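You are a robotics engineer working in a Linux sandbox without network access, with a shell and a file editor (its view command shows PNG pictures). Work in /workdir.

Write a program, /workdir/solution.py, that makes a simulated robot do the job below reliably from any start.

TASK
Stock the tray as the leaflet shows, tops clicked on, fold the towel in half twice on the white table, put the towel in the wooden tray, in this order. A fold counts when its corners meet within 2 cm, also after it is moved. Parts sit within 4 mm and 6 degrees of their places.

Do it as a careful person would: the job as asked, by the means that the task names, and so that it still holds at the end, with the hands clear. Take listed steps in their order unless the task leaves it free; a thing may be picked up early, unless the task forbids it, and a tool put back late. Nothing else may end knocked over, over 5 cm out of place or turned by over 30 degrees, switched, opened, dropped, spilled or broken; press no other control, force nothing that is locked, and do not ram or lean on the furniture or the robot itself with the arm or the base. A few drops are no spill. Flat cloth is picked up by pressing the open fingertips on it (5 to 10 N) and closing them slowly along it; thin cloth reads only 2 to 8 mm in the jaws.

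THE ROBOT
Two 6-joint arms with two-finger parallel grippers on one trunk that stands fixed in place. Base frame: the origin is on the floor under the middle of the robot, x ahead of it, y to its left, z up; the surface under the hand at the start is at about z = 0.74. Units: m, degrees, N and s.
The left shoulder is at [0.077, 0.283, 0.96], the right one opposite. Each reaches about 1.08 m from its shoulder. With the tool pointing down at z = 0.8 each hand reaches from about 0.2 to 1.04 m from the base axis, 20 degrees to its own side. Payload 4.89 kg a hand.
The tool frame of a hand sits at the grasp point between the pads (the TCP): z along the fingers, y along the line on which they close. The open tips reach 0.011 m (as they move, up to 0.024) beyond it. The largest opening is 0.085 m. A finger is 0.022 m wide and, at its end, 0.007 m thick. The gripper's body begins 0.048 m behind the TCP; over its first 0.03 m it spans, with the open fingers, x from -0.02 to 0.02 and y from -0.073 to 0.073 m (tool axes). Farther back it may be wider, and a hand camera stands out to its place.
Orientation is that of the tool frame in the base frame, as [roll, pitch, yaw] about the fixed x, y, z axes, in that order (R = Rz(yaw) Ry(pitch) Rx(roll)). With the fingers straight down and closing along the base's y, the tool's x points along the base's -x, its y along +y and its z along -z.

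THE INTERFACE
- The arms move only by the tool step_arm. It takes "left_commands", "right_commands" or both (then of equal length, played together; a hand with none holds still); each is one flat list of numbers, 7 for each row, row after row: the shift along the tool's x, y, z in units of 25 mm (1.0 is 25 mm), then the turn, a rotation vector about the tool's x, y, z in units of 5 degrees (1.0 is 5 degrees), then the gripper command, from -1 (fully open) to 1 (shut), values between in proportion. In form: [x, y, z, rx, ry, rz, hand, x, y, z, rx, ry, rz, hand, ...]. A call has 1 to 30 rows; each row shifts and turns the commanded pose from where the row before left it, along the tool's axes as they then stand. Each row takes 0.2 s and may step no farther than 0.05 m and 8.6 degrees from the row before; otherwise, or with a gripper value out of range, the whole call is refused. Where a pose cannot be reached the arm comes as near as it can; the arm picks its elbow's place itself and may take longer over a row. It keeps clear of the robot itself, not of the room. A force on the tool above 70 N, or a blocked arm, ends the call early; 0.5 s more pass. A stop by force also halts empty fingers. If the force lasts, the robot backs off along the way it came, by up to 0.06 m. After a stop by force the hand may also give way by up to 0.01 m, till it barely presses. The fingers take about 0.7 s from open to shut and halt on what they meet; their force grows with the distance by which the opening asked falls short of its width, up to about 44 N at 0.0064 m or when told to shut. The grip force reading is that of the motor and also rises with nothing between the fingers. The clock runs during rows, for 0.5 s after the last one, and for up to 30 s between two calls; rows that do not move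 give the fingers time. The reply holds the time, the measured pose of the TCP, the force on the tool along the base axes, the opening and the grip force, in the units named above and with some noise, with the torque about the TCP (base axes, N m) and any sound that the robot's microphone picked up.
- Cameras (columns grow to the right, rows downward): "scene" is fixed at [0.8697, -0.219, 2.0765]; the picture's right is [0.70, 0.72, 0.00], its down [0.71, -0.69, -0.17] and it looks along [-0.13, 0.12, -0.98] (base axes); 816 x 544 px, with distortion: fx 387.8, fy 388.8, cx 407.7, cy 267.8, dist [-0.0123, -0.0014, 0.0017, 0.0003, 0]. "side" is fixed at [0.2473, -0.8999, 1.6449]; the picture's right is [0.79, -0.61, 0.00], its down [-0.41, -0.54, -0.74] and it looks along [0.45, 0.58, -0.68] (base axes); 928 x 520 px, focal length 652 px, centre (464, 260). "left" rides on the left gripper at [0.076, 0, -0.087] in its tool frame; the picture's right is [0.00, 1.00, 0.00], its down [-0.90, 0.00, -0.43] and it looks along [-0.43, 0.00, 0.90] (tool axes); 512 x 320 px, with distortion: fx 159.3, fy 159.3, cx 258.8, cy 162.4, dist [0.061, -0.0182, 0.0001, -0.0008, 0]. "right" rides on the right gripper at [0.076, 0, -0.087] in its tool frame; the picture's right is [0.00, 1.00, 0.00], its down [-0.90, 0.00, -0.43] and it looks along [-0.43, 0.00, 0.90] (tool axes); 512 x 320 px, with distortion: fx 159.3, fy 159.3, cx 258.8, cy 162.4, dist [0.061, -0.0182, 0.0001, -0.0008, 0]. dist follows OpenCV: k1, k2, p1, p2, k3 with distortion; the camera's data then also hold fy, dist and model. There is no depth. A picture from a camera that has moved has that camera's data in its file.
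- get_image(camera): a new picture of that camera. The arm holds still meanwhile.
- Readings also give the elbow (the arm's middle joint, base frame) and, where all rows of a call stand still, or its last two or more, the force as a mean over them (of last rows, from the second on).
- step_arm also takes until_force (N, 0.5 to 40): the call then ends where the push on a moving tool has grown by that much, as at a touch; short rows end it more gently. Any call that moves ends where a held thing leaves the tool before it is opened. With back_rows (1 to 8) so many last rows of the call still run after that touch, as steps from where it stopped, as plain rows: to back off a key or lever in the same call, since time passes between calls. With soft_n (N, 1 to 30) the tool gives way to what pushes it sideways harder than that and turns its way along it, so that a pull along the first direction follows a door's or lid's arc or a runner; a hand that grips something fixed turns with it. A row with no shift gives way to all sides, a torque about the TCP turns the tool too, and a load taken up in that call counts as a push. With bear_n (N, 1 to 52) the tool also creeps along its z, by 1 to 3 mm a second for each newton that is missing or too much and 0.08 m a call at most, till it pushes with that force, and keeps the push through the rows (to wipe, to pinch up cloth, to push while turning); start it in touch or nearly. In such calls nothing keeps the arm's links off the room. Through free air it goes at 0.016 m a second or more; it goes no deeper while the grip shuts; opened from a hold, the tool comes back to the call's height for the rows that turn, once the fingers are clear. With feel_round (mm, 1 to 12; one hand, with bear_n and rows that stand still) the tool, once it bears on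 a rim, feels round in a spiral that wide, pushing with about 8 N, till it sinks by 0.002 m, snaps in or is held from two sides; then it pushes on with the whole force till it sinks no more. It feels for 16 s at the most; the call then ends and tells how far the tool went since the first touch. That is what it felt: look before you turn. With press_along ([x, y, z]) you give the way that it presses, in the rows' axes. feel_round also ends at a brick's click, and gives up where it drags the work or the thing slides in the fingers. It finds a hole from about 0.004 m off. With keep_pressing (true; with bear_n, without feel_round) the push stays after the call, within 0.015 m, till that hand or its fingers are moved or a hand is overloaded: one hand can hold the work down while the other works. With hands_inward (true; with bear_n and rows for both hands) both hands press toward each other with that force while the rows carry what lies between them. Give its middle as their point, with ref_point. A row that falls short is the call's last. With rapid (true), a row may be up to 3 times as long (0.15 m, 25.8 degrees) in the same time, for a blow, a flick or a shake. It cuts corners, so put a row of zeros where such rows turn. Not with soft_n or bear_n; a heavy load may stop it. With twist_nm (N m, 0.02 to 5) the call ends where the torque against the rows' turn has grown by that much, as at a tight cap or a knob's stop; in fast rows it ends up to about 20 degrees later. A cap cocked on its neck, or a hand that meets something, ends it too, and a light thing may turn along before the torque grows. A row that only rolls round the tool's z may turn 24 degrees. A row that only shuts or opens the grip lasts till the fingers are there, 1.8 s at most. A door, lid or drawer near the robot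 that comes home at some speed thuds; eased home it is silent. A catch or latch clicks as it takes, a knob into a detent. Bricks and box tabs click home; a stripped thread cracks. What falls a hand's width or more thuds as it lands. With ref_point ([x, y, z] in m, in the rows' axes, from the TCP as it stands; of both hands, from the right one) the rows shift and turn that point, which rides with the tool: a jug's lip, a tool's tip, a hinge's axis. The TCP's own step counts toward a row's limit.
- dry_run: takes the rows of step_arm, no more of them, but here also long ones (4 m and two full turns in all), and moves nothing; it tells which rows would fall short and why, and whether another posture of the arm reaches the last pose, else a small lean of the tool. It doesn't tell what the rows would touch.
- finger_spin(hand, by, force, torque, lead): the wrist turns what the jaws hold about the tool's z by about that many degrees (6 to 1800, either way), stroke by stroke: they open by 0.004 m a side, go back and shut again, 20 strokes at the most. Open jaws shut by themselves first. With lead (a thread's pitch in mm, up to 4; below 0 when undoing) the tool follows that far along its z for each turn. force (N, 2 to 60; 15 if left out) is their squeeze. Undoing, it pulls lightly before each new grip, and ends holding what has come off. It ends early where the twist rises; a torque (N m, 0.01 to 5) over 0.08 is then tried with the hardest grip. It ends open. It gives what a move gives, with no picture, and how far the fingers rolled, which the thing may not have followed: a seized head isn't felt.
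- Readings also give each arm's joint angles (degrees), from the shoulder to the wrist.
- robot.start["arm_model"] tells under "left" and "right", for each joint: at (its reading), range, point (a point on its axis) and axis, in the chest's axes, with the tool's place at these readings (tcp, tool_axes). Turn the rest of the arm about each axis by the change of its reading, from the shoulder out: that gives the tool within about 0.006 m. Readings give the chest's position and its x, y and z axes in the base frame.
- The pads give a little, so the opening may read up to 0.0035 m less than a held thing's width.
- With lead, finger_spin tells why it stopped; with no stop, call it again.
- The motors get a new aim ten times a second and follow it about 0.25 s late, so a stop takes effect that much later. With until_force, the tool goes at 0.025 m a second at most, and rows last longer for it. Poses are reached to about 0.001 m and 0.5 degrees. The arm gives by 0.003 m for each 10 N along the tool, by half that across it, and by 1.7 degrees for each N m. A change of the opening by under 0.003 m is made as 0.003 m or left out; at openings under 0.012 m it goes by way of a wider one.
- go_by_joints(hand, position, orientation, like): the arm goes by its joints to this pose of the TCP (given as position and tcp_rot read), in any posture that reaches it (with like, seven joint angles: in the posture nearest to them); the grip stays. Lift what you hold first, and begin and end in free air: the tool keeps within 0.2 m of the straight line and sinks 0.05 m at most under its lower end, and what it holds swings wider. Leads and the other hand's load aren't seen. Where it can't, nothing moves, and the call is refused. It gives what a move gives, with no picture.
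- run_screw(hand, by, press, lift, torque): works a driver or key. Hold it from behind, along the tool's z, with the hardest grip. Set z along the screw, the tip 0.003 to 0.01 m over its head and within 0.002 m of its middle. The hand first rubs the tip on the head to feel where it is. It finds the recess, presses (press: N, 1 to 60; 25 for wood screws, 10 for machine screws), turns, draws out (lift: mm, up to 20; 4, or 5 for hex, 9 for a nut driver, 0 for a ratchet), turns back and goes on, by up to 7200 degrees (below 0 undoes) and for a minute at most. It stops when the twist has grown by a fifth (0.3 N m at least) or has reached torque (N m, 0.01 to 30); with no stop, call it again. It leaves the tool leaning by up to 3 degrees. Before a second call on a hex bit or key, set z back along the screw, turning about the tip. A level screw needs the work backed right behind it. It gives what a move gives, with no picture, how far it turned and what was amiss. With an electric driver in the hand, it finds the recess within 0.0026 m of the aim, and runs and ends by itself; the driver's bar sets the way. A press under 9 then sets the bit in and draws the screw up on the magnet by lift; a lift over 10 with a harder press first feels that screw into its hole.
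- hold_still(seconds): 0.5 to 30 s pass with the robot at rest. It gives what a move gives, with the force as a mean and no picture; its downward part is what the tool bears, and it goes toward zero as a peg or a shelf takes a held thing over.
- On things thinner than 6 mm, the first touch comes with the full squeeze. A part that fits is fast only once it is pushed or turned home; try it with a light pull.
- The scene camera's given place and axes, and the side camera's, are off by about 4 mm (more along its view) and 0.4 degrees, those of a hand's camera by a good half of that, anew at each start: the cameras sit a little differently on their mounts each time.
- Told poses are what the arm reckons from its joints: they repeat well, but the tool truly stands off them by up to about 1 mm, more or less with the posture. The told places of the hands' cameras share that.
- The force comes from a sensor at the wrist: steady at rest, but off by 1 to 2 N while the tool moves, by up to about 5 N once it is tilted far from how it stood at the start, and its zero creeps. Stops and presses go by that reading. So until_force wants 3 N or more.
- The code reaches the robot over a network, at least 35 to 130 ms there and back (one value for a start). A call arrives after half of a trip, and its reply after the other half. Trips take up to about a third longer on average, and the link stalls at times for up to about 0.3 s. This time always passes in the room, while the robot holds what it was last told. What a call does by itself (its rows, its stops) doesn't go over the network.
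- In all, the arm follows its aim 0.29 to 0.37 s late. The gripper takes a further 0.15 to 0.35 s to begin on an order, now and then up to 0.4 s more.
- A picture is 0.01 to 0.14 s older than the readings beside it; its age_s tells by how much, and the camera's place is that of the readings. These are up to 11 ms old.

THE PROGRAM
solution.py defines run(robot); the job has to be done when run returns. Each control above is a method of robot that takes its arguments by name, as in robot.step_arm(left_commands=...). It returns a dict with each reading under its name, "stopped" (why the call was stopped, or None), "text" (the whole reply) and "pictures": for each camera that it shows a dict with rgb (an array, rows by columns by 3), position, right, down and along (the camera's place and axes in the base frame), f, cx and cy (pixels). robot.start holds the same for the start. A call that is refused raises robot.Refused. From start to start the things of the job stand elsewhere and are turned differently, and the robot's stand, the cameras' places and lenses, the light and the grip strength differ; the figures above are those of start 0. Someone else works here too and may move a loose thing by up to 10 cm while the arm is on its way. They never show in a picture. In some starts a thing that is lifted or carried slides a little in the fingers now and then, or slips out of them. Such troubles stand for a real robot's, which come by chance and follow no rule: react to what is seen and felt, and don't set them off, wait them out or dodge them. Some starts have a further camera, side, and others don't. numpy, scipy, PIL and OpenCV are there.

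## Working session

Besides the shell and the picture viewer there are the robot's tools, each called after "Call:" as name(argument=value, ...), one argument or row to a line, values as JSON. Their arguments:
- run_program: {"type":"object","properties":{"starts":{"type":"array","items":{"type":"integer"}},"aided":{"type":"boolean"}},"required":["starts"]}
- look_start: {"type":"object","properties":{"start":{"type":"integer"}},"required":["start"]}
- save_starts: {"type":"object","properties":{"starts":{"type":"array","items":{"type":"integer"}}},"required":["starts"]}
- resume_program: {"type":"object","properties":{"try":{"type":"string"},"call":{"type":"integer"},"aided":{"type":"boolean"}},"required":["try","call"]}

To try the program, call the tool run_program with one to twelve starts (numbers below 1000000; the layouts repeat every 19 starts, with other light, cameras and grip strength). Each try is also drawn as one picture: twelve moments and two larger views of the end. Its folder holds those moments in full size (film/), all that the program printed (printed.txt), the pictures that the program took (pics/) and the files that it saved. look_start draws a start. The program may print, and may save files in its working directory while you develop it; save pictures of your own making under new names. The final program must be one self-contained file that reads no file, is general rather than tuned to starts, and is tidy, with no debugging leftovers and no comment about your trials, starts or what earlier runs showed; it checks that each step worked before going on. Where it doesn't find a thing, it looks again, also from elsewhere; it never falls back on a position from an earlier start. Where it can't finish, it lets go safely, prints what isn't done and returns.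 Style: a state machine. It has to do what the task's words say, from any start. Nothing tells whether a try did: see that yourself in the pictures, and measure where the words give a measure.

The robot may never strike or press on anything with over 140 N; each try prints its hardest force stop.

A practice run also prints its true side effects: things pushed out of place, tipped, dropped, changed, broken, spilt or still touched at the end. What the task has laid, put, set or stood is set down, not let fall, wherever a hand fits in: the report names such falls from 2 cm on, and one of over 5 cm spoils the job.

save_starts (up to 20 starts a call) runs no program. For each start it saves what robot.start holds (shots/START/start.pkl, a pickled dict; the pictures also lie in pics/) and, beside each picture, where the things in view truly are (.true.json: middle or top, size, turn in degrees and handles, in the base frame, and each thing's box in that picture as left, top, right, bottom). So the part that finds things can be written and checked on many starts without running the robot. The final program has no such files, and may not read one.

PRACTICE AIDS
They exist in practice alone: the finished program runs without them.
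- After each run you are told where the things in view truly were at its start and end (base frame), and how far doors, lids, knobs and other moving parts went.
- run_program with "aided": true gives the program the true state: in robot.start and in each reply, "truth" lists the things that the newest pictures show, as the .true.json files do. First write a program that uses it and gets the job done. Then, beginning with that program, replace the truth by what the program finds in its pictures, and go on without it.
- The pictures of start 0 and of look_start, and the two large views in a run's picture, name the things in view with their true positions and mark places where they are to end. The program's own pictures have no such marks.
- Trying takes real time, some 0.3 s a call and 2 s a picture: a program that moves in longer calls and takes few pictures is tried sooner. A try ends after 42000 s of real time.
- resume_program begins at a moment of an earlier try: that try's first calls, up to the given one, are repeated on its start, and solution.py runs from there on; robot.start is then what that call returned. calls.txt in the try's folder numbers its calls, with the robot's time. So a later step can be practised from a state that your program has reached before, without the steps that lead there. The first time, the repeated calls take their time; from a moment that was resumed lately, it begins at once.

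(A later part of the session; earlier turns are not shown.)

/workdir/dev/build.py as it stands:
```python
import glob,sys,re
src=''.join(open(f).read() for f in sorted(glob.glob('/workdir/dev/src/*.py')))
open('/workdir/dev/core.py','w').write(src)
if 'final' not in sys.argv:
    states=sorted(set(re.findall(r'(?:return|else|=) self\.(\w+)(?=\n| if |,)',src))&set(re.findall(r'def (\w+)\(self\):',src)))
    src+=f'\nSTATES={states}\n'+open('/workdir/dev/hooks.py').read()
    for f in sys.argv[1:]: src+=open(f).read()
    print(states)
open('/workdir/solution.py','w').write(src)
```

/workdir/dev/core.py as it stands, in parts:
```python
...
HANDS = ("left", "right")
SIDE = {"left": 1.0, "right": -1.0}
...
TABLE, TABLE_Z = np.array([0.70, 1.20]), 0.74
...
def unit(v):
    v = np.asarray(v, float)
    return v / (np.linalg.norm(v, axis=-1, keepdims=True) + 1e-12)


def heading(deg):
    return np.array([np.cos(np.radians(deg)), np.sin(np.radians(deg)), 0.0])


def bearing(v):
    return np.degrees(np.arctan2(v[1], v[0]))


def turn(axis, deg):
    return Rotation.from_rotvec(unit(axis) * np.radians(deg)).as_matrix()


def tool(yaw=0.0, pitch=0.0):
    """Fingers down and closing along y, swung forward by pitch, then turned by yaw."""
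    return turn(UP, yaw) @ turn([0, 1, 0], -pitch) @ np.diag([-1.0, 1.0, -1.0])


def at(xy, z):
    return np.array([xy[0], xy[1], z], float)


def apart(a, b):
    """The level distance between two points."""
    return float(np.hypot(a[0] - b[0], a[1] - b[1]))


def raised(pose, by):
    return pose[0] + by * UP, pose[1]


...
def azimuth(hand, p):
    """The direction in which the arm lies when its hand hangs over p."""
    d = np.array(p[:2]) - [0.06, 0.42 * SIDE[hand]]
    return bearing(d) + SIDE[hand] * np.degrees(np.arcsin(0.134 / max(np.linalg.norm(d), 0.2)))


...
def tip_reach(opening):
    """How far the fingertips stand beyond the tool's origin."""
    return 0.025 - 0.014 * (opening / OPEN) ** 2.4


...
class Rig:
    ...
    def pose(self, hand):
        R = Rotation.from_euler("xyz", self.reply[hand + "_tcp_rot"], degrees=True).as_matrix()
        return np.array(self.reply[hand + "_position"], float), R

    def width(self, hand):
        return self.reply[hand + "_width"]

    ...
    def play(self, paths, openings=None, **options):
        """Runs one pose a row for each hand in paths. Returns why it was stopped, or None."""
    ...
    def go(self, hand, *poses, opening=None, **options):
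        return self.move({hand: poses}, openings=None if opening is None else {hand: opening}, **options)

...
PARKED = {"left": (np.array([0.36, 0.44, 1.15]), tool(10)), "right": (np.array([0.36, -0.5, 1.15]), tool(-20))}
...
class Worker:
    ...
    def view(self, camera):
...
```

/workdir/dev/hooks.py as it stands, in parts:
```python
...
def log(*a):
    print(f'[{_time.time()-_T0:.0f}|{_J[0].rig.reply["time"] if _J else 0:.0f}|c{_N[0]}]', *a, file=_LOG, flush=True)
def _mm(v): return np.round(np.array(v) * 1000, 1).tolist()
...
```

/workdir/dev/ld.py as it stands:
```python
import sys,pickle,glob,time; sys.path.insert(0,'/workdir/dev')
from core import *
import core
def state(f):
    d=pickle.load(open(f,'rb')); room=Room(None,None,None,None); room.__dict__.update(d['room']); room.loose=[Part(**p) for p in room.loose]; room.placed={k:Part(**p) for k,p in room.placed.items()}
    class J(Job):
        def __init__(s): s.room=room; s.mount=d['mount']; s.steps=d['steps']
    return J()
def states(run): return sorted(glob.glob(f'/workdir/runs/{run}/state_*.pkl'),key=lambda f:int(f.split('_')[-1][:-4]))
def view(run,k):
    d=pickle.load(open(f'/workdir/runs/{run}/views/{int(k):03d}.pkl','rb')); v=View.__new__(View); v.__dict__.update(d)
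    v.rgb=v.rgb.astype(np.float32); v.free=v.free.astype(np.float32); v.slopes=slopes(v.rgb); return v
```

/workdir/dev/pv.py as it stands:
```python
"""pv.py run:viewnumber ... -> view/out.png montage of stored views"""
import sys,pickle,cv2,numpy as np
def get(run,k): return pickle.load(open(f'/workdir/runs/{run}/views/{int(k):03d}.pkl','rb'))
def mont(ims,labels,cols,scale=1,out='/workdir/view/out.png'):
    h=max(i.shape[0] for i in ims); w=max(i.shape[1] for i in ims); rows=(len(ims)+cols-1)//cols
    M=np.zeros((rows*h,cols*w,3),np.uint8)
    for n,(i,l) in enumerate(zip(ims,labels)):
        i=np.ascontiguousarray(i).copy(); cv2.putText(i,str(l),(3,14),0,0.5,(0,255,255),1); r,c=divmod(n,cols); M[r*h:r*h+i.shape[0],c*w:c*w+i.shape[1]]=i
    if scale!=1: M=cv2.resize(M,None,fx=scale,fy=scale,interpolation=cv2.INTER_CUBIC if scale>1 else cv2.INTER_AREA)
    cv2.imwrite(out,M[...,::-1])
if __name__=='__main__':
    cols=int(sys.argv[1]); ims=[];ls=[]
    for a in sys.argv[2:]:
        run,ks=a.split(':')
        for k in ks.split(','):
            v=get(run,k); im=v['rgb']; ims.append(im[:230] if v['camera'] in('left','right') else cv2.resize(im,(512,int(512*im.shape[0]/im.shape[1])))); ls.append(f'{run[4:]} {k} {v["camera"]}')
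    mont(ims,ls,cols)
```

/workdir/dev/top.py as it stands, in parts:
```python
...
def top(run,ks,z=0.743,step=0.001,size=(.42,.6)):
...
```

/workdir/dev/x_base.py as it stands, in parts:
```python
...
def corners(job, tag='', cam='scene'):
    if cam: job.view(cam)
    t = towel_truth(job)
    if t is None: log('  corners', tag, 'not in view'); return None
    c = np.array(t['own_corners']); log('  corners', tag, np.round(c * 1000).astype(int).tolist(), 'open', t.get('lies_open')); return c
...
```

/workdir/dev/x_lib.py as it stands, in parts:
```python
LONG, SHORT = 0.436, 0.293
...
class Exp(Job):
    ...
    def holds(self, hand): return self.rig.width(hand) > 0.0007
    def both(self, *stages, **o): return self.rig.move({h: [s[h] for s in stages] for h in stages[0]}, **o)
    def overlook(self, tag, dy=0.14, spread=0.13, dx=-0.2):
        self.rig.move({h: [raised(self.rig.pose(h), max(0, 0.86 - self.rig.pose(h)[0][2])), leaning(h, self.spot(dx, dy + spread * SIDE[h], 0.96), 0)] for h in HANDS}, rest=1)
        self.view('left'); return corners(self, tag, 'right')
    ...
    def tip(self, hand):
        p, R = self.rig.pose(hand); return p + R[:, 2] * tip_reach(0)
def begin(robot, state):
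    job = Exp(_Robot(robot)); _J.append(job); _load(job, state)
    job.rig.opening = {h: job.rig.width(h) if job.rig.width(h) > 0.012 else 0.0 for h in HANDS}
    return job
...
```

```bash
cd /workdir && cat > dev/t_face.py <<'E'
import sys,pickle; sys.path.insert(0,'dev')
from ld import *
X,Y=np.eye(3)[:2]
def face(side,alpha,beta,flip=1):
    b=np.array([np.cos(np.radians(beta)),0,-np.sin(np.radians(beta))]); n=np.array([-b[2],0,b[0]])
    z=np.cos(np.radians(alpha))*b-side*np.sin(np.radians(alpha))*Y; y=flip*n
    return np.c_[np.cross(y,z),y,z]
def joints(hand,pose):
    (p, R), side = pose, SIDE[hand]
    base, flange = np.array([0.06, 0.42 * side, 0.96]), p - 0.242 * R[:, 2]
    out = heading(azimuth(hand, flange)); across = np.array([-out[1], out[0], 0.0])
    link = unit(np.cross(R[:, 2], across)); wrist = flange - 0.1 * link
    x, z = (wrist - base) @ out, wrist[2] - base[2]
    elbow = np.arccos(np.clip((x * x + z * z - 0.425 ** 2 - 0.392 ** 2) / (2 * 0.425 * 0.392), -1, 1))
    shoulder = np.arctan2(x, z) - np.arctan2(0.392 * np.sin(elbow), 0.425 + 0.392 * np.cos(elbow))
    nod = np.degrees(shoulder + elbow + np.arctan2(link[2], link @ out))
    roll = np.degrees(np.arctan2(R[:, 1] @ link, -R[:, 0] @ link))
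    return np.round([bearing(out),np.degrees(shoulder),np.degrees(elbow),nod,np.degrees(np.arccos(R[:,2]@across)),roll,1000*apart(flange,base)]).astype(int).tolist()
if __name__=='__main__':
  for x0,y0 in [(.734,-.02),(.784,.03)]:
    for hand,side,dy in (('left',1,.30),('right',-1,-.115)):
        for alpha,beta in ((-30,45),(0,45),(0,60),(30,60),(45,60),(60,60),(45,75),(75,45),(80,45)):
            R=face(side,alpha,beta,-side); p=np.array([x0-.35,y0+dy,.745])-R[:,2]*.025
            print(x0,y0,hand,alpha,beta,joints(hand,(p,R)))
E
python dev/t_face.py; python -c "import mujoco" ; nproc
```

```text
0.734 -0.02 left -30 45 [-35, 47, 150, 217, 41, -128, 317]
0.734 -0.02 left 0 45 [-4, 77, 164, 285, 87, -93, 195]
0.734 -0.02 left 0 60 [-2, 42, 165, 236, 89, -92, 236]
0.734 -0.02 left 30 60 [38, 53, 173, 228, 131, -44, 208]
0.734 -0.02 left 45 60 [47, 32, 166, 174, 138, -20, 235]
0.734 -0.02 left 60 60 [49, 31, 156, 138, 139, 0, 273]
0.734 -0.02 left 45 75 [39, 20, 159, 155, 132, -36, 279]
0.734 -0.02 left 75 45 [50, 41, 145, 112, 140, 33, 299]
0.734 -0.02 left 80 45 [48, 44, 140, 105, 139, 37, 316]
0.734 -0.02 right -30 45 [52, 38, 132, 169, 142, 155, 448]
0.734 -0.02 right 0 45 [39, 47, 148, 233, 117, 120, 315]
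0.734 -0.02 right 0 60 [33, 31, 148, 205, 106, 120, 343]
0.734 -0.02 right 30 60 [5, 49, 159, 241, 62, 95, 258]
0.734 -0.02 right 45 60 [-10, 60, 160, 240, 41, 77, 249]
0.734 -0.02 right 60 60 [-19, 58, 159, 211, 26, 50, 263]
0.734 -0.02 right 45 75 [-8, 38, 157, 202, 43, 79, 291]
0.734 -0.02 right 75 45 [-23, 50, 152, 153, 16, -7, 276]
0.734 -0.02 right 80 45 [-23, 47, 147, 128, 17, -22, 292]
0.784 0.03 left -30 45 [-21, 53, 149, 235, 47, -110, 307]
0.784 0.03 left 0 45 [15, 72, 163, 279, 100, -80, 206]
0.784 0.03 left 0 60 [11, 37, 161, 228, 95, -80, 257]
0.784 0.03 left 30 60 [40, 31, 163, 194, 131, -42, 262]
0.784 0.03 left 45 60 [46, 27, 156, 159, 138, -20, 297]
0.784 0.03 left 60 60 [48, 31, 145, 128, 140, -1, 338]
0.784 0.03 left 45 75 [40, 21, 149, 145, 131, -34, 340]
0.784 0.03 left 75 45 [49, 41, 134, 102, 141, 33, 366]
0.784 0.03 left 80 45 [47, 44, 130, 94, 139, 37, 383]
0.784 0.03 right -30 45 [51, 41, 122, 163, 142, 153, 514]
0.784 0.03 right 0 45 [41, 44, 138, 220, 117, 121, 383]
0.784 0.03 right 0 60 [35, 32, 137, 195, 107, 122, 412]
0.784 0.03 right 30 60 [14, 43, 148, 226, 68, 103, 328]
0.784 0.03 right 45 60 [2, 51, 148, 232, 46, 93, 316]
0.784 0.03 right 60 60 [-6, 58, 146, 225, 28, 79, 324]
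0.784 0.03 right 45 75 [2, 39, 146, 202, 46, 93, 356]
0.784 0.03 right 75 45 [-10, 65, 142, 210, 11, 46, 334]
0.784 0.03 right 80 45 [-11, 56, 142, 171, 8, 18, 349]
2
```

View /workdir/runs/008_start0/film.png

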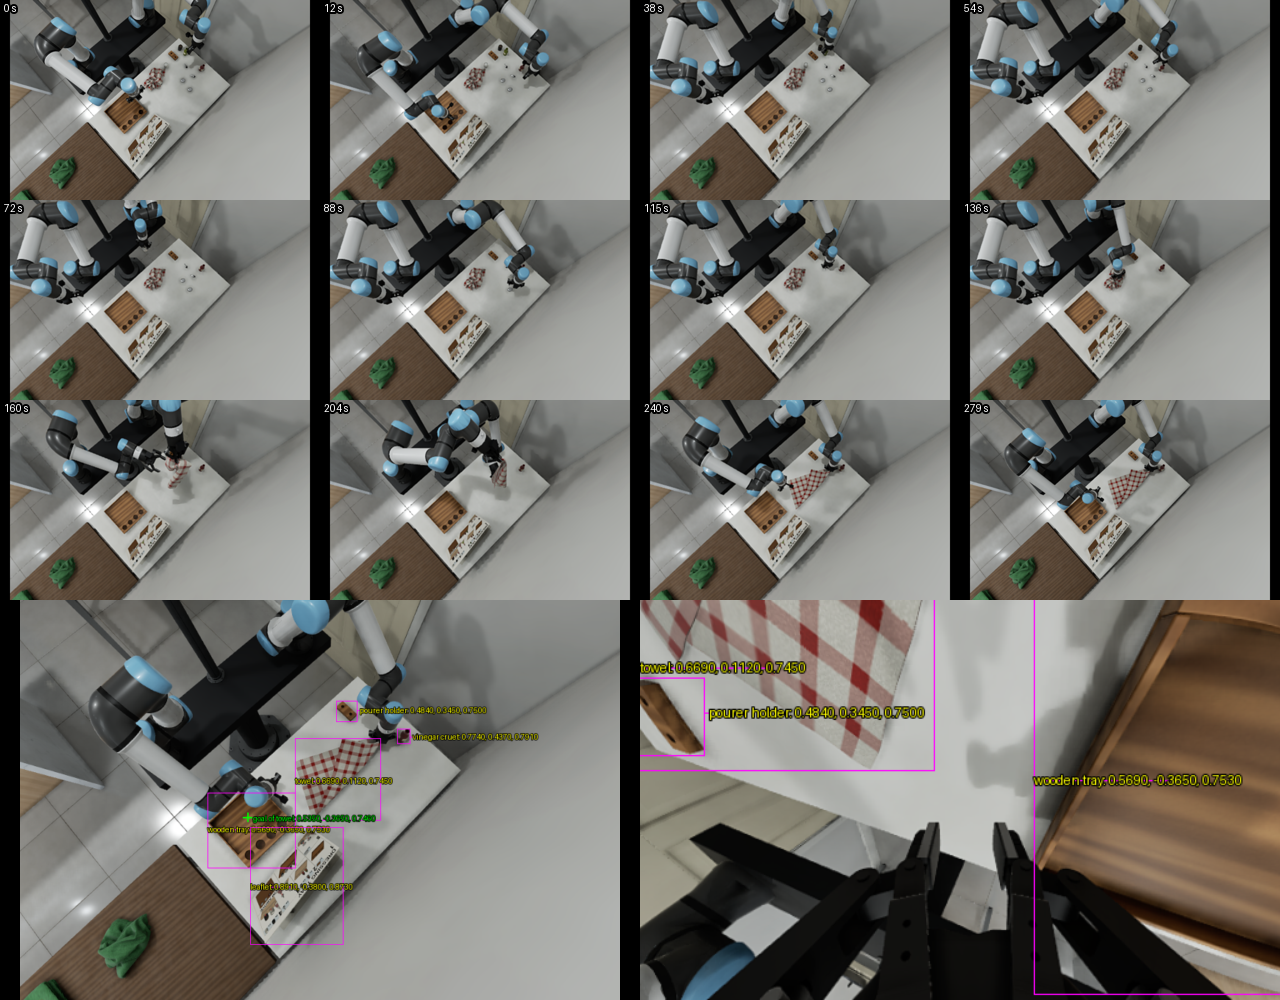

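```bash
cd /workdir && cat >> dev/x_lib.py <<'E'

def facing(side, alpha, beta, flip):
    """Fingers forward and down by beta, swung inward by alpha, closing in the x-z plane."""
    b = np.array([np.cos(np.radians(beta)), 0, -np.sin(np.radians(beta))]); n = np.array([-b[2], 0, b[0]])
    z = np.cos(np.radians(alpha)) * b - side * np.sin(np.radians(alpha)) * Y; y = flip * n
    return np.c_[np.cross(y, z), y, z]
def lower_finger(point, R, opening):
    n = R[:, 1] * np.sign(R[2, 1])
    return point + n * opening / 2 - R[:, 2] * tip_reach(opening), R
def edge_x(job): return job.room.table[0] - 0.35
def scoop(job, Rs, ys, w=0.075, stop=None):
    rig, xe = job.rig, edge_x(job)
    def st(dx, z, o=w): return {h: lower_finger(np.array([xe + dx - 0.011 * abs(R[0, 0]), ys[h], z]), R, o) for h, R in Rs.items()}
    job.both({h: raised(rig.pose(h), max(0, 0.82 - rig.pose(h)[0][2])) for h in Rs}, st(-0.06, 0.79), openings=dict.fromkeys(Rs, w), rest=1)
    for h in Rs: job.view(h)
    job.both(st(-0.05, 0.712), st(-0.012, 0.712), pace=0.25, rest=1)
    for h in Rs: job.view(h)
    job.both(st(-0.006, 0.748), pace=0.15)
    for h in Rs: job.view(h)
    ws = np.linspace(w, 0, 7)[1:]
    rig.play({h: [st(-0.006, 0.748, o)[h] for o in ws] + [st(-0.006, 0.748, 0)[h]] * 2 for h in Rs}, {h: np.r_[ws, 0, 0] for h in Rs})
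    out = {}
    for h in Rs:
        c = corners(job, 'scooped', h); p, R = rig.pose(h); d = (c - job.tip(h)) @ R; k = np.argsort(np.linalg.norm(d, axis=1))
        log('  scoop', h, _mm(rig.width(h)), 'corners from tip', _mm(d[k[:2]])); out[h] = d[k[0]]
    return out
def let_slide(job, hands, w=0.03):
    rig = job.rig; P = {h: (job.tip(h), rig.pose(h)[1]) for h in hands}; ws = np.linspace(0, w, 4)[1:]
    rig.play({h: [lower_finger(*P[h], 0)] + [lower_finger(*P[h], o) for o in ws] for h in hands}, {h: np.r_[ws, w] for h in hands})
    for h in hands: job.view(h)
    job.both({h: (rig.pose(h)[0] - 0.045 * X, P[h][1]) for h in hands}, pace=0.25)
def tipped(point, R): return np.array(point) - R[:, 2] * tip_reach(0), R
def slide(job, starts, ends, force=4):
    rig = job.rig; R = tool(0)
    job.both({h: tipped(at(p, 0.80), R) for h, p in starts.items()}, {h: tipped(at(p, 0.748), R) for h, p in starts.items()}, openings=dict.fromkeys(starts, 0.0), rest=1)
    rig.play({h: [rig.pose(h)] * 4 for h in starts}, bear_n=force, keep_pressing=False)
    job.both({h: (at(p, rig.pose(h)[0][2]), R) for h, p in ends.items()}, pace=0.2, bear_n=force)
    job.both({h: raised(rig.pose(h), 0.06) for h in starts})
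E
cat > dev/x_t2.py <<'E'
def main(robot):
    job = begin(robot, '/workdir/runs/008_start1/state_63.pkl'); rig = job.rig; xe = edge_x(job); ym = job.room.table[1] + 0.09
    c = corners(job, 'begin')
    near = {'right': c[1], 'left': c[2]}
    starts = {h: near[h] + 0.05 * X - 0.03 * SIDE[h] * Y for h in HANDS}
    slide(job, starts, {h: np.array([xe + 0.05 - (0.03 if h == 'right' else 0.04), starts[h][1] - 0.085]) for h in HANDS})
    c = job.overlook('slid', 0.09, dx=-0.27)
    near = {'right': c[1], 'left': c[2]}; alpha = {'right': 0, 'left': -15}; flip = {'right': 1, 'left': -1}
    F = lambda h, beta: facing(SIDE[h], alpha[h], beta, flip[h])
    d = scoop(job, {h: F(h, 50) for h in HANDS}, {h: near[h][1] - 0.014 * SIDE[h] for h in HANDS})
    if not all(job.holds(h) for h in HANDS): return
    ys = {h: job.tip(h)[1] for h in HANDS}; deep = {h: -d[h][2] for h in HANDS}; hang = SHORT - np.mean(list(deep.values()))
    st = lambda dx, z, beta: {h: tipped([xe + dx, ys[h], TABLE_Z + z], F(h, beta)) for h in HANDS}
    job.both(st(0.0, 0.1, 70), st(0.02, hang + 0.04, 90), st(-0.05, hang + 0.04, 90), pace=0.5, rest=2)
    corners(job, 'hanging')
    job.both(st(-0.05, hang - 0.09, 90), st(0.06, hang - 0.13, 95), st(hang - 0.09, 0.04, 100), st(hang - 0.036, 0.012, 100), pace=0.3, rest=1)
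    corners(job, 'laid')
    job.both(st(hang - 0.07, 0.07, 95), st(0.115, 0.11, 85), st(0.03, 0.06, 60), pace=0.35, rest=1)
    job.view('left'); c = corners(job, 'over', 'right')
    low = {'right': c[0], 'left': c[3]}
    goal = {h: np.array([low[h][0] + deep[h], low[h][1] - 0.014 * SIDE[h], TABLE_Z + 0.012]) for h in HANDS}
    job.both({h: tipped(goal[h], F(h, 50)) for h in HANDS}, pace=0.25, rest=1)
    corners(job, 'landed', 'left')
    let_slide(job, HANDS)
    c = job.overlook('fold 1', 0.09, dx=-0.27)
    rig.go('right', PARKED['right'])
    h = 'left'; y1 = min(c[2][1], c[3][1]) - 0.014; y2 = (c[0][1] + c[1][1]) / 2 + 0.014
    R0 = facing(1, 0, 50, 1)
    d = scoop(job, {h: R0}, {h: y1})[h]
    if not job.holds(h): return
    r, mid, path = (y1 - y2) / 2, (y1 + y2) / 2, []
    for t in np.linspace(0, 180, 13)[1:]:
        R = turn(X, t) @ facing(1, 0, 50 * np.cos(np.radians(t)), 1); s = np.sin(np.radians(t))
        path.append(tipped([xe - 0.006, mid + r * np.cos(np.radians(t)), TABLE_Z + 0.008 + 0.012 * t / 180 + 0.85 * r * s], R))
    rig.go(h, *path[:6], pace=0.5); corners(job, 'page up'); job.view(h)
    rig.go(h, *path[6:10], pace=0.5); corners(job, 'page over'); job.view(h)
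    rig.go(h, *path[10:], pace=0.4, rest=1); corners(job, 'page down')
    let_slide(job, [h])
    job.overlook('fold 2', 0.0, dx=-0.27); job.view('scene')
E
python dev/build.py dev/x_base.py dev/x_lib.py dev/x_t2.py >/dev/null; python - <<'E'
import sys; sys.path.insert(0,'/workdir/dev')
from t_face import *
for flip in (1,-1):
  print(flip,[joints('left',(lambda R:(np.array([.53,.12+.2*np.cos(np.radians(t)),.75+.17*np.sin(np.radians(t))])-R[:,2]*.025,R))(turn(X,t)@face(1,0,50*np.cos(np.radians(t)),flip))) for t in (0,45,90,135,180)])
  for h,a,y in (('left',-15,.32),('right',0,-.08)): print(h,[joints(h,(np.array([x,y,z]),face(SIDE[h],a,b,flip))) for x,z,b in ((.51,.76,50),(.48,1.05,90),(.78,.77,100))])
E
```

```text
1 [[7, 42, 149, 231, 94, 95, 315], [-25, 39, 139, 232, 44, 113, 368], [-34, 54, 127, 271, 56, 180, 362], [-34, 42, 128, 236, 83, -144, 417], [-46, 46, 108, 184, 63, -128, 582]]
left [[-5, 44, 145, 228, 72, 86, 341], [-4, -7, 111, 103, 75, 86, 450], [-2, 52, 70, 111, 75, 88, 778]]
right [[32, 42, 129, 206, 110, 115, 450], [25, 6, 98, 103, 90, 115, 540], [15, 59, 54, 103, 87, 105, 834]]
-1 [[7, 42, 149, 231, 94, -85, 315], [-25, 39, 139, 232, 44, -67, 368], [-34, 54, 127, 271, 56, 0, 362], [-34, 42, 128, 236, 83, 36, 417], [-46, 46, 108, 184, 63, 52, 582]]
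left [[-5, 44, 145, 228, 72, -94, 341], [-4, -7, 111, 103, 75, -94, 450], [-2, 52, 70, 111, 75, -92, 778]]
right [[32, 42, 129, 206, 110, -65, 450], [25, 6, 98, 103, 90, -65, 540], [15, 59, 54, 103, 87, -75, 834]]
```

```bash
cd /workdir && sed -i 's/R0 = facing(1, 0, 50, 1)/R0 = facing(1, 15, 50, -1)/; s/facing(1, 0, 50 \* np.cos(np.radians(t)), 1)/facing(1, 15, 50 * np.cos(np.radians(t)), -1)/' dev/x_t2.py && python dev/build.py dev/x_base.py dev/x_lib.py dev/x_t2.py >/dev/null
```

```text
(no output)
```

Call:
resume_program(
  try="008_start1",
  call=121,
  aided=true,
)

```text
start 1: the program ran to its end; ended at 349 s after 61 calls; force stops 0; side effects: pourer on the floor; cruet vinegar on the floor; pourer on the floor; shaker salt on the floor; shaker top1 on the floor; shaker top2 on the floor; picture: runs/010_start1/film.png
truly, at the start (base frame, m): oil cruet middle [0.703, 0.537, 0.791], turned 29.0 degrees; vinegar cruet middle [0.661, 0.291, 0.791], turned 114.0 degrees; salt shaker middle [0.627, 0.528, 0.77], turned 64.0 degrees; pepper shaker middle [0.926, 0.526, 0.77], turned -91.0 degrees; pourer middle [0.669, 0.357, 0.75], turned -114.0 degrees; pourer middle [0.566, 0.343, 0.75], turned 164.0 degrees; shaker top middle [0.793, 0.456, 0.748], turned 33.0 degrees; shaker top middle [0.874, 0.35, 0.748], turned -27.0 degrees; towel middle [0.723, 0.095, 0.76], its own corners [[0.738, -0.029, 0.741], [0.795, 0.055, 0.741], [0.803, 0.218, 0.741], [0.573, 0.114, 0.742]], 29% lying open; white table top [0.884, 0.03, 0.74], turned -90.0 degrees; wooden tray top [0.685, -0.265, 0.746], turned -90.0 degrees; pourer holder middle [0.634, 0.445, 0.75], turned -90.0 degrees; wooden tray middle [0.719, -0.265, 0.753], turned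 -90.0 degrees
truly, at the end (base frame, m): oil cruet middle [-7.75, 0.7, -59.949], turned 13.0 degrees; vinegar cruet middle [0.433, 0.185, 0.021], turned -177.0 degrees; salt shaker middle [0.484, 0.259, 0.032], turned 49.0 degrees; pepper shaker middle [-7.75, 3.698, -59.97], turned -91.0 degrees; pourer middle [0.516, 0.037, 0.011], turned 135.0 degrees; shaker top middle [0.019, 0.398, 0.008], turned 3.0 degrees; shaker top middle [0.087, 0.235, 0.009], turned -52.0 degrees; towel middle [0.576, -0.002, 0.745], its own corners [[0.517, -0.107, 0.714], [0.518, -0.096, 0.733], [0.51, -0.101, 0.731], [0.508, -0.109, 0.735]], 26% lying open; white table top [0.884, 0.03, 0.74], turned -90.0 degrees; wooden tray top [0.685, -0.265, 0.746], turned -90.0 degrees; wooden tray middle [0.719, -0.265, 0.753], turned -90.0 degrees; pourer holder middle [0.634, 0.445, 0.75], turned -90.0 degrees; leaflet middle [1.025, -0.247, 0.873], turned -99.0 degrees
```

```bash
cd /workdir; d=$(ls -d runs/010*); cut -c1-250 $d/log.txt
```

```text
[2|259|c1]     view 1 scene
[2|259|c1]   corners begin [[871, -13, 785], [644, -12, 741], [650, 422, 743], [851, 399, 758]] open 0.85
[11|259|c2]     step_arm 13  L [699.9, 391.8, 772.8] F[0.1, -0.1, 0.6] w0.0 R [693.2, 17.8, 773.6] F[-0.3, 0.0, 0.6] w0.0 
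[18|262|c3]     step_arm 4 {'bear_n': 4, 'keep_pressing': False} L [699.9, 391.7, 767.4] F[0.0, -0.3, 0.3] w0.0 R [693.4, 17.7, 767.5] F[-0.4, -0.1, -0.3] w0.0 
[49|264|c4]     step_arm 17 {'bear_n': 4} L [561.9, 307.6, 764.9] F[1.2, 0.9, 4.8] w0.0 R [571.4, -67.0, 765.0] F[0.4, 0.2, 4.9] w0.0 
[55|268|c5]     step_arm 2  L [561.7, 307.5, 823.4] F[-0.4, -0.3, 0.2] w0.0 R [570.3, -67.6, 823.2] F[-0.5, 0.1, 0.3] w0.0 
[59|269|c6]     step_arm 5  L [631.6, 250.7, 960.2] F[-0.4, -0.2, 0.0] w0.0 R [632.1, -10.1, 960.3] F[-0.7, -0.1, 0.6] w0.0 
[59|271|c7]     view 2 left
[60|271|c8]     view 3 right
[60|271|c8]   corners slid [[755, -97, 749], [527, -91, 740], [522, 346, 742], [726, 330, 758]] open 0.86
[68|271|c9]     step_arm 14  L [509.9, 327.8, 824.6] F[0.9, -1.8, -1.9] w75.7 R [511.5, -77.0, 825.0] F[0.1, 1.3, 1.2] w75.3 
[68|275|c10]     view 4 left
[69|275|c11]     view 5 right
[69|275|c11]     WARN left unreachable 0 gap -0.095 arms 0.163
[69|275|c11]     WARN right unreachable 0 gap -0.084 arms 0.163
[75|275|c12]     step_arm 11  L [554.2, 328.8, 746.6] F[-8.8, -0.4, -1.7] w76.8 R [555.6, -77.1, 746.9] F[-11.8, 1.4, 2.1] w77.2 
[76|278|c13]     view 6 left
[76|278|c14]     view 7 right
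[76|278|c14]     WARN left unreachable 0 gap -0.030 arms 0.164
[76|278|c14]     WARN right unreachable 0 gap -0.022 arms 0.164
[89|278|c15]     step_arm 6  L [556.6, 328.5, 774.9] F[-26.2, -1.5, -21.8] w80.0 R [558.0, -77.0, 773.7] F[-29.2, 1.2, -20.9] w80.3 
[90|281|c16]     view 8 left
[91|281|c17]     view 9 right
[105|281|c18]     step_arm 8  L [538.0, 324.5, 774.0] F[0.6, -1.6, -2.0] w2.0 R [540.2, -77.1, 776.2] F[0.2, 1.6, 1.1] w1.6 
[106|284|c19]     view 10 left
[106|284|c19]   corners scooped [[755, -97, 749], [545, -71, 771], [538, 331, 775], [726, 330, 758]] open 0.84
[106|284|c19]   scoop left 2.0 corners from tip [[-6.5, -0.7, -24.0], [32.0, -128.9, 109.1]]
[107|284|c20]     view 11 right
[107|284|c20]   corners scooped [[755, -97, 749], [545, -71, 771], [538, 331, 775], [726, 330, 758]] open 0.84
[107|284|c20]   scoop right 1.6 corners from tip [[6.1, 0.0, -17.9], [-18.4, 141.5, 139.0]]
[144|284|c21]     step_arm 20  L [500.9, 325.7, 1076.2] F[0.4, -0.3, -0.3] w2.0 R [501.6, -77.9, 1077.4] F[-0.5, -0.1, -0.1] w1.6 
[146|288|c22]     view 12 scene
[146|288|c22]   corners hanging [[532, -100, 789], [502, -72, 1071], [501, 332, 1078], [531, 337, 785]] open 0.19
[196|288|c23]     step_arm 30  L [752.5, 324.6, 794.7] F[-0.4, -0.5, 0.1] w2.0 R [752.5, -77.4, 794.9] F[-1.1, -0.6, -0.4] w1.6 
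[207|296|c24]     step_arm 4  L [790.8, 325.4, 776.3] F[-1.2, -0.3, 3.4] w2.0 R [790.3, -77.5, 775.1] F[-1.0, -0.6, 0.0] w1.6 
[209|297|c25]     view 13 scene
[209|297|c25]   corners laid [[526, -102, 740], [790, -71, 770], [791, 332, 778], [525, 342, 742]] open 0.9
[242|297|c26]     step_arm 20  L [569.7, 323.1, 819.0] F[0.5, -1.5, -0.9] w2.0 R [569.9, -75.8, 822.0] F[0.2, 0.6, 0.5] w1.6 
[244|302|c27]     view 14 left
[245|302|c28]     view 15 right
[245|302|c28]   corners over [[524, -100, 738], [573, -70, 817], [569, 330, 821], [524, 341, 741]] open 0.55
[265|302|c29]     step_arm 7  L [532.6, 320.9, 771.0] F[0.4, -1.5, -1.7] w2.0 R [526.5, -86.5, 770.6] F[-0.6, 1.8, 1.1] w1.6 
[266|305|c30]     view 16 left
[266|305|c30]   corners landed [[515, -103, 727], [530, -80, 767], [532, 328, 772], [519, 340, 740]] open 0.5
[278|305|c31]     step_arm 4  L [544.9, 320.8, 780.3] F[0.0, -2.2, -2.0] w29.6 R [538.1, -86.3, 779.7] F[-0.4, 1.4, 0.1] w30.4 
[279|307|c32]     view 17 left
[280|307|c33]     view 18 right
[289|307|c34]     step_arm 4  L [500.0, 321.7, 779.9] F[0.6, -1.3, -1.6] w29.6 R [493.6, -87.2, 779.7] F[0.0, 0.7, 0.7] w30.4 
[289|309|c34]     WARN left unreachable 1 gap 0.156 arms 0.113
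[296|309|c35]     step_arm 16  L [630.1, 249.4, 960.8] F[-0.1, -0.2, -0.1] w29.6 R [630.1, -9.1, 959.7] F[-0.3, -0.3, 0.3] w30.4 
[297|313|c36]     view 19 left
[297|313|c37]     view 20 right
[297|313|c37]   corners fold 1 [[515, -103, 725], [520, -89, 742], [520, 329, 744], [516, 338, 736]] open 0.5
[303|313|c38]     step_arm 13  R [359.8, -498.7, 1149.3] F[-0.7, -0.1, -0.1] w30.4 
[303|316|c38]     WARN left unreachable 3 gap 0.145 arms 0.625
[307|316|c39]     step_arm 13  L [509.8, 319.4, 824.9] F[0.2, -1.3, -1.9] w75.3 
[308|320|c40]     view 21 left
[308|320|c40]     WARN left unreachable 7 gap -0.095 arms 0.726
[313|320|c41]     step_arm 11  L [554.3, 318.4, 746.4] F[-11.3, -0.2, -3.5] w77.2 
[314|323|c42]     view 22 left
[314|323|c42]     WARN left unreachable 0 gap -0.034 arms 0.744
[322|323|c43]     step_arm 6  L [556.8, 317.9, 774.8] F[-30.4, -1.6, -24.9] w80.3 
[323|325|c44]     view 23 left
[323|325|c44]     WARN left unreachable 4 gap 0.101 arms 0.744
[336|325|c45]     step_arm 8  L [538.6, 323.0, 774.2] F[0.9, -1.2, -1.3] w2.7 
[337|327|c46]     view 24 left
[337|327|c46]   corners scooped [[515, -103, 724], [520, -89, 742], [538, 317, 776], [536, 327, 778]] open 0.49
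[337|327|c46]   scoop left 2.7 corners from tip [[6.2, -0.8, -25.1], [-2.7, -0.6, -30.5]]
[337|327|c46]     WARN left unreachable 4 gap 0.114 arms 0.526
[378|327|c47]     step_arm 26  L [521.8, 116.5, 928.7] F[0.6, -2.4, -4.5] w2.3 
[381|333|c48]     view 25 scene
[381|333|c48]   corners page up [[517, -101, 725], [521, -86, 743], [520, 116, 921], [519, 117, 935]] open 0.31
[382|333|c49]     view 26 left
[411|333|c50]     step_arm 18  L [528.1, -53.4, 860.6] F[0.4, -1.1, -2.0] w2.3 
[413|338|c51]     view 27 scene
[413|338|c51]   corners page over [[520, -106, 713], [515, -92, 742], [526, -45, 858], [527, -58, 866]] open 0.23
[414|338|c52]     view 28 left
[439|338|c53]     step_arm 11  L [530.4, -88.5, 778.3] F[0.2, -1.3, -1.3] w2.3 
[441|341|c54]     view 29 scene
[441|341|c54]   corners page down [[513, -107, 719], [516, -94, 741], [529, -79, 781], [530, -96, 780]] open 0.25
[455|341|c55]     step_arm 4  L [542.7, -87.4, 786.3] F[0.2, -1.3, -2.1] w29.6 
[456|343|c56]     view 30 left
[465|343|c57]     step_arm 4  L [498.1, -87.4, 786.7] F[1.1, -1.4, -2.2] w29.6 
[474|345|c58]     step_arm 14  L [632.3, 159.6, 960.5] F[-0.4, -0.4, 0.1] w29.6 R [631.2, -98.7, 959.3] F[-1.1, -0.5, 0.3] w30.4 
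[475|348|c59]     view 31 left
[476|348|c60]     view 32 right
[476|348|c60]   corners fold 2 [[517, -107, 714], [518, -96, 733], [510, -101, 731], [508, -109, 735]] open 0.26
[477|348|c61]     view 33 scene
```

```bash
cd /workdir && for d in runs/007_* runs/008_*; do echo $d $(grep -m1 inventory $d/log.txt | sed 's/.*tray \(\[[^]]*\]\) table \(\[[^]]*\]\).*/\1 \2/'); done; python - <<'E'
import sys; sys.path.insert(0,'/workdir/dev')
from top import *
R='010_start1'
V=lambda k: view(R,k).rgb.astype(np.uint8)
sc=lambda k:cv2.resize(V(k)[170:370,330:650],(512,320),interpolation=cv2.INTER_CUBIC)
ims=[V(4),V(6),V(8),V(10),V(15),V(16),sc(13),sc(25),sc(27),sc(29),top(R,'19+20',step=.0011),top(R,'31+32',step=.001)]
pv.mont(ims,[4,6,8,10,15,16,13,25,27,29,'fold1','fold2'],3)
E
```

```text
runs/007_start1 [ 0.719 -0.2644 -0.0827] [0.9012 0.0297]
runs/007_start10 [ 0.6694 -0.3649 0.169 ] [ 0.8351 -0.0699]
runs/007_start12 [ 0.6182 -0.4149 -0.1355] [ 0.7836 -0.1198]
runs/007_start13 [ 0.6695 -0.3654 0.0884] [ 0.8343 -0.0701]
runs/007_start14 [ 0.6692 -0.4155 -0.0384] [ 0.8494 -0.1204]
runs/007_start3 [ 0.6197 -0.4148 -0.0202] [ 0.7851 -0.1199]
runs/007_start4 [ 0.6188 -0.3138 0.0998] [ 0.7634 -0.0179]
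runs/007_start5 [ 0.7191 -0.2649 0.046 ] [0.8846 0.0302]
runs/007_start6 [ 0.7192 -0.3159 0.0036] [ 0.885 -0.0209]
runs/007_start7 [ 0.7689 -0.3654 -0.0442] [ 0.9347 -0.0711]
runs/007_start8 [ 0.5684 -0.3144 0.109 ] [ 0.7339 -0.0199]
runs/007_start9 [ 0.7193 -0.3654 0.0622] [ 0.884 -0.0706]
runs/008_start0 [ 0.5687 -0.3647 -0.0077] [ 0.7338 -0.0696]
runs/008_start1 [ 0.719 -0.2645 -0.024 ] [0.9018 0.0298]
runs/008_start11 [ 0.6694 -0.415 -0.1235] [ 0.8353 -0.1206]
runs/008_start12 [ 0.6182 -0.4148 -0.1865] [ 0.7837 -0.1197]
runs/008_start15 [ 0.7196 -0.3648 -0.1121] [ 0.8845 -0.0702]
runs/008_start4 [ 0.6187 -0.3138 0.0731] [ 0.7636 -0.0182]
```

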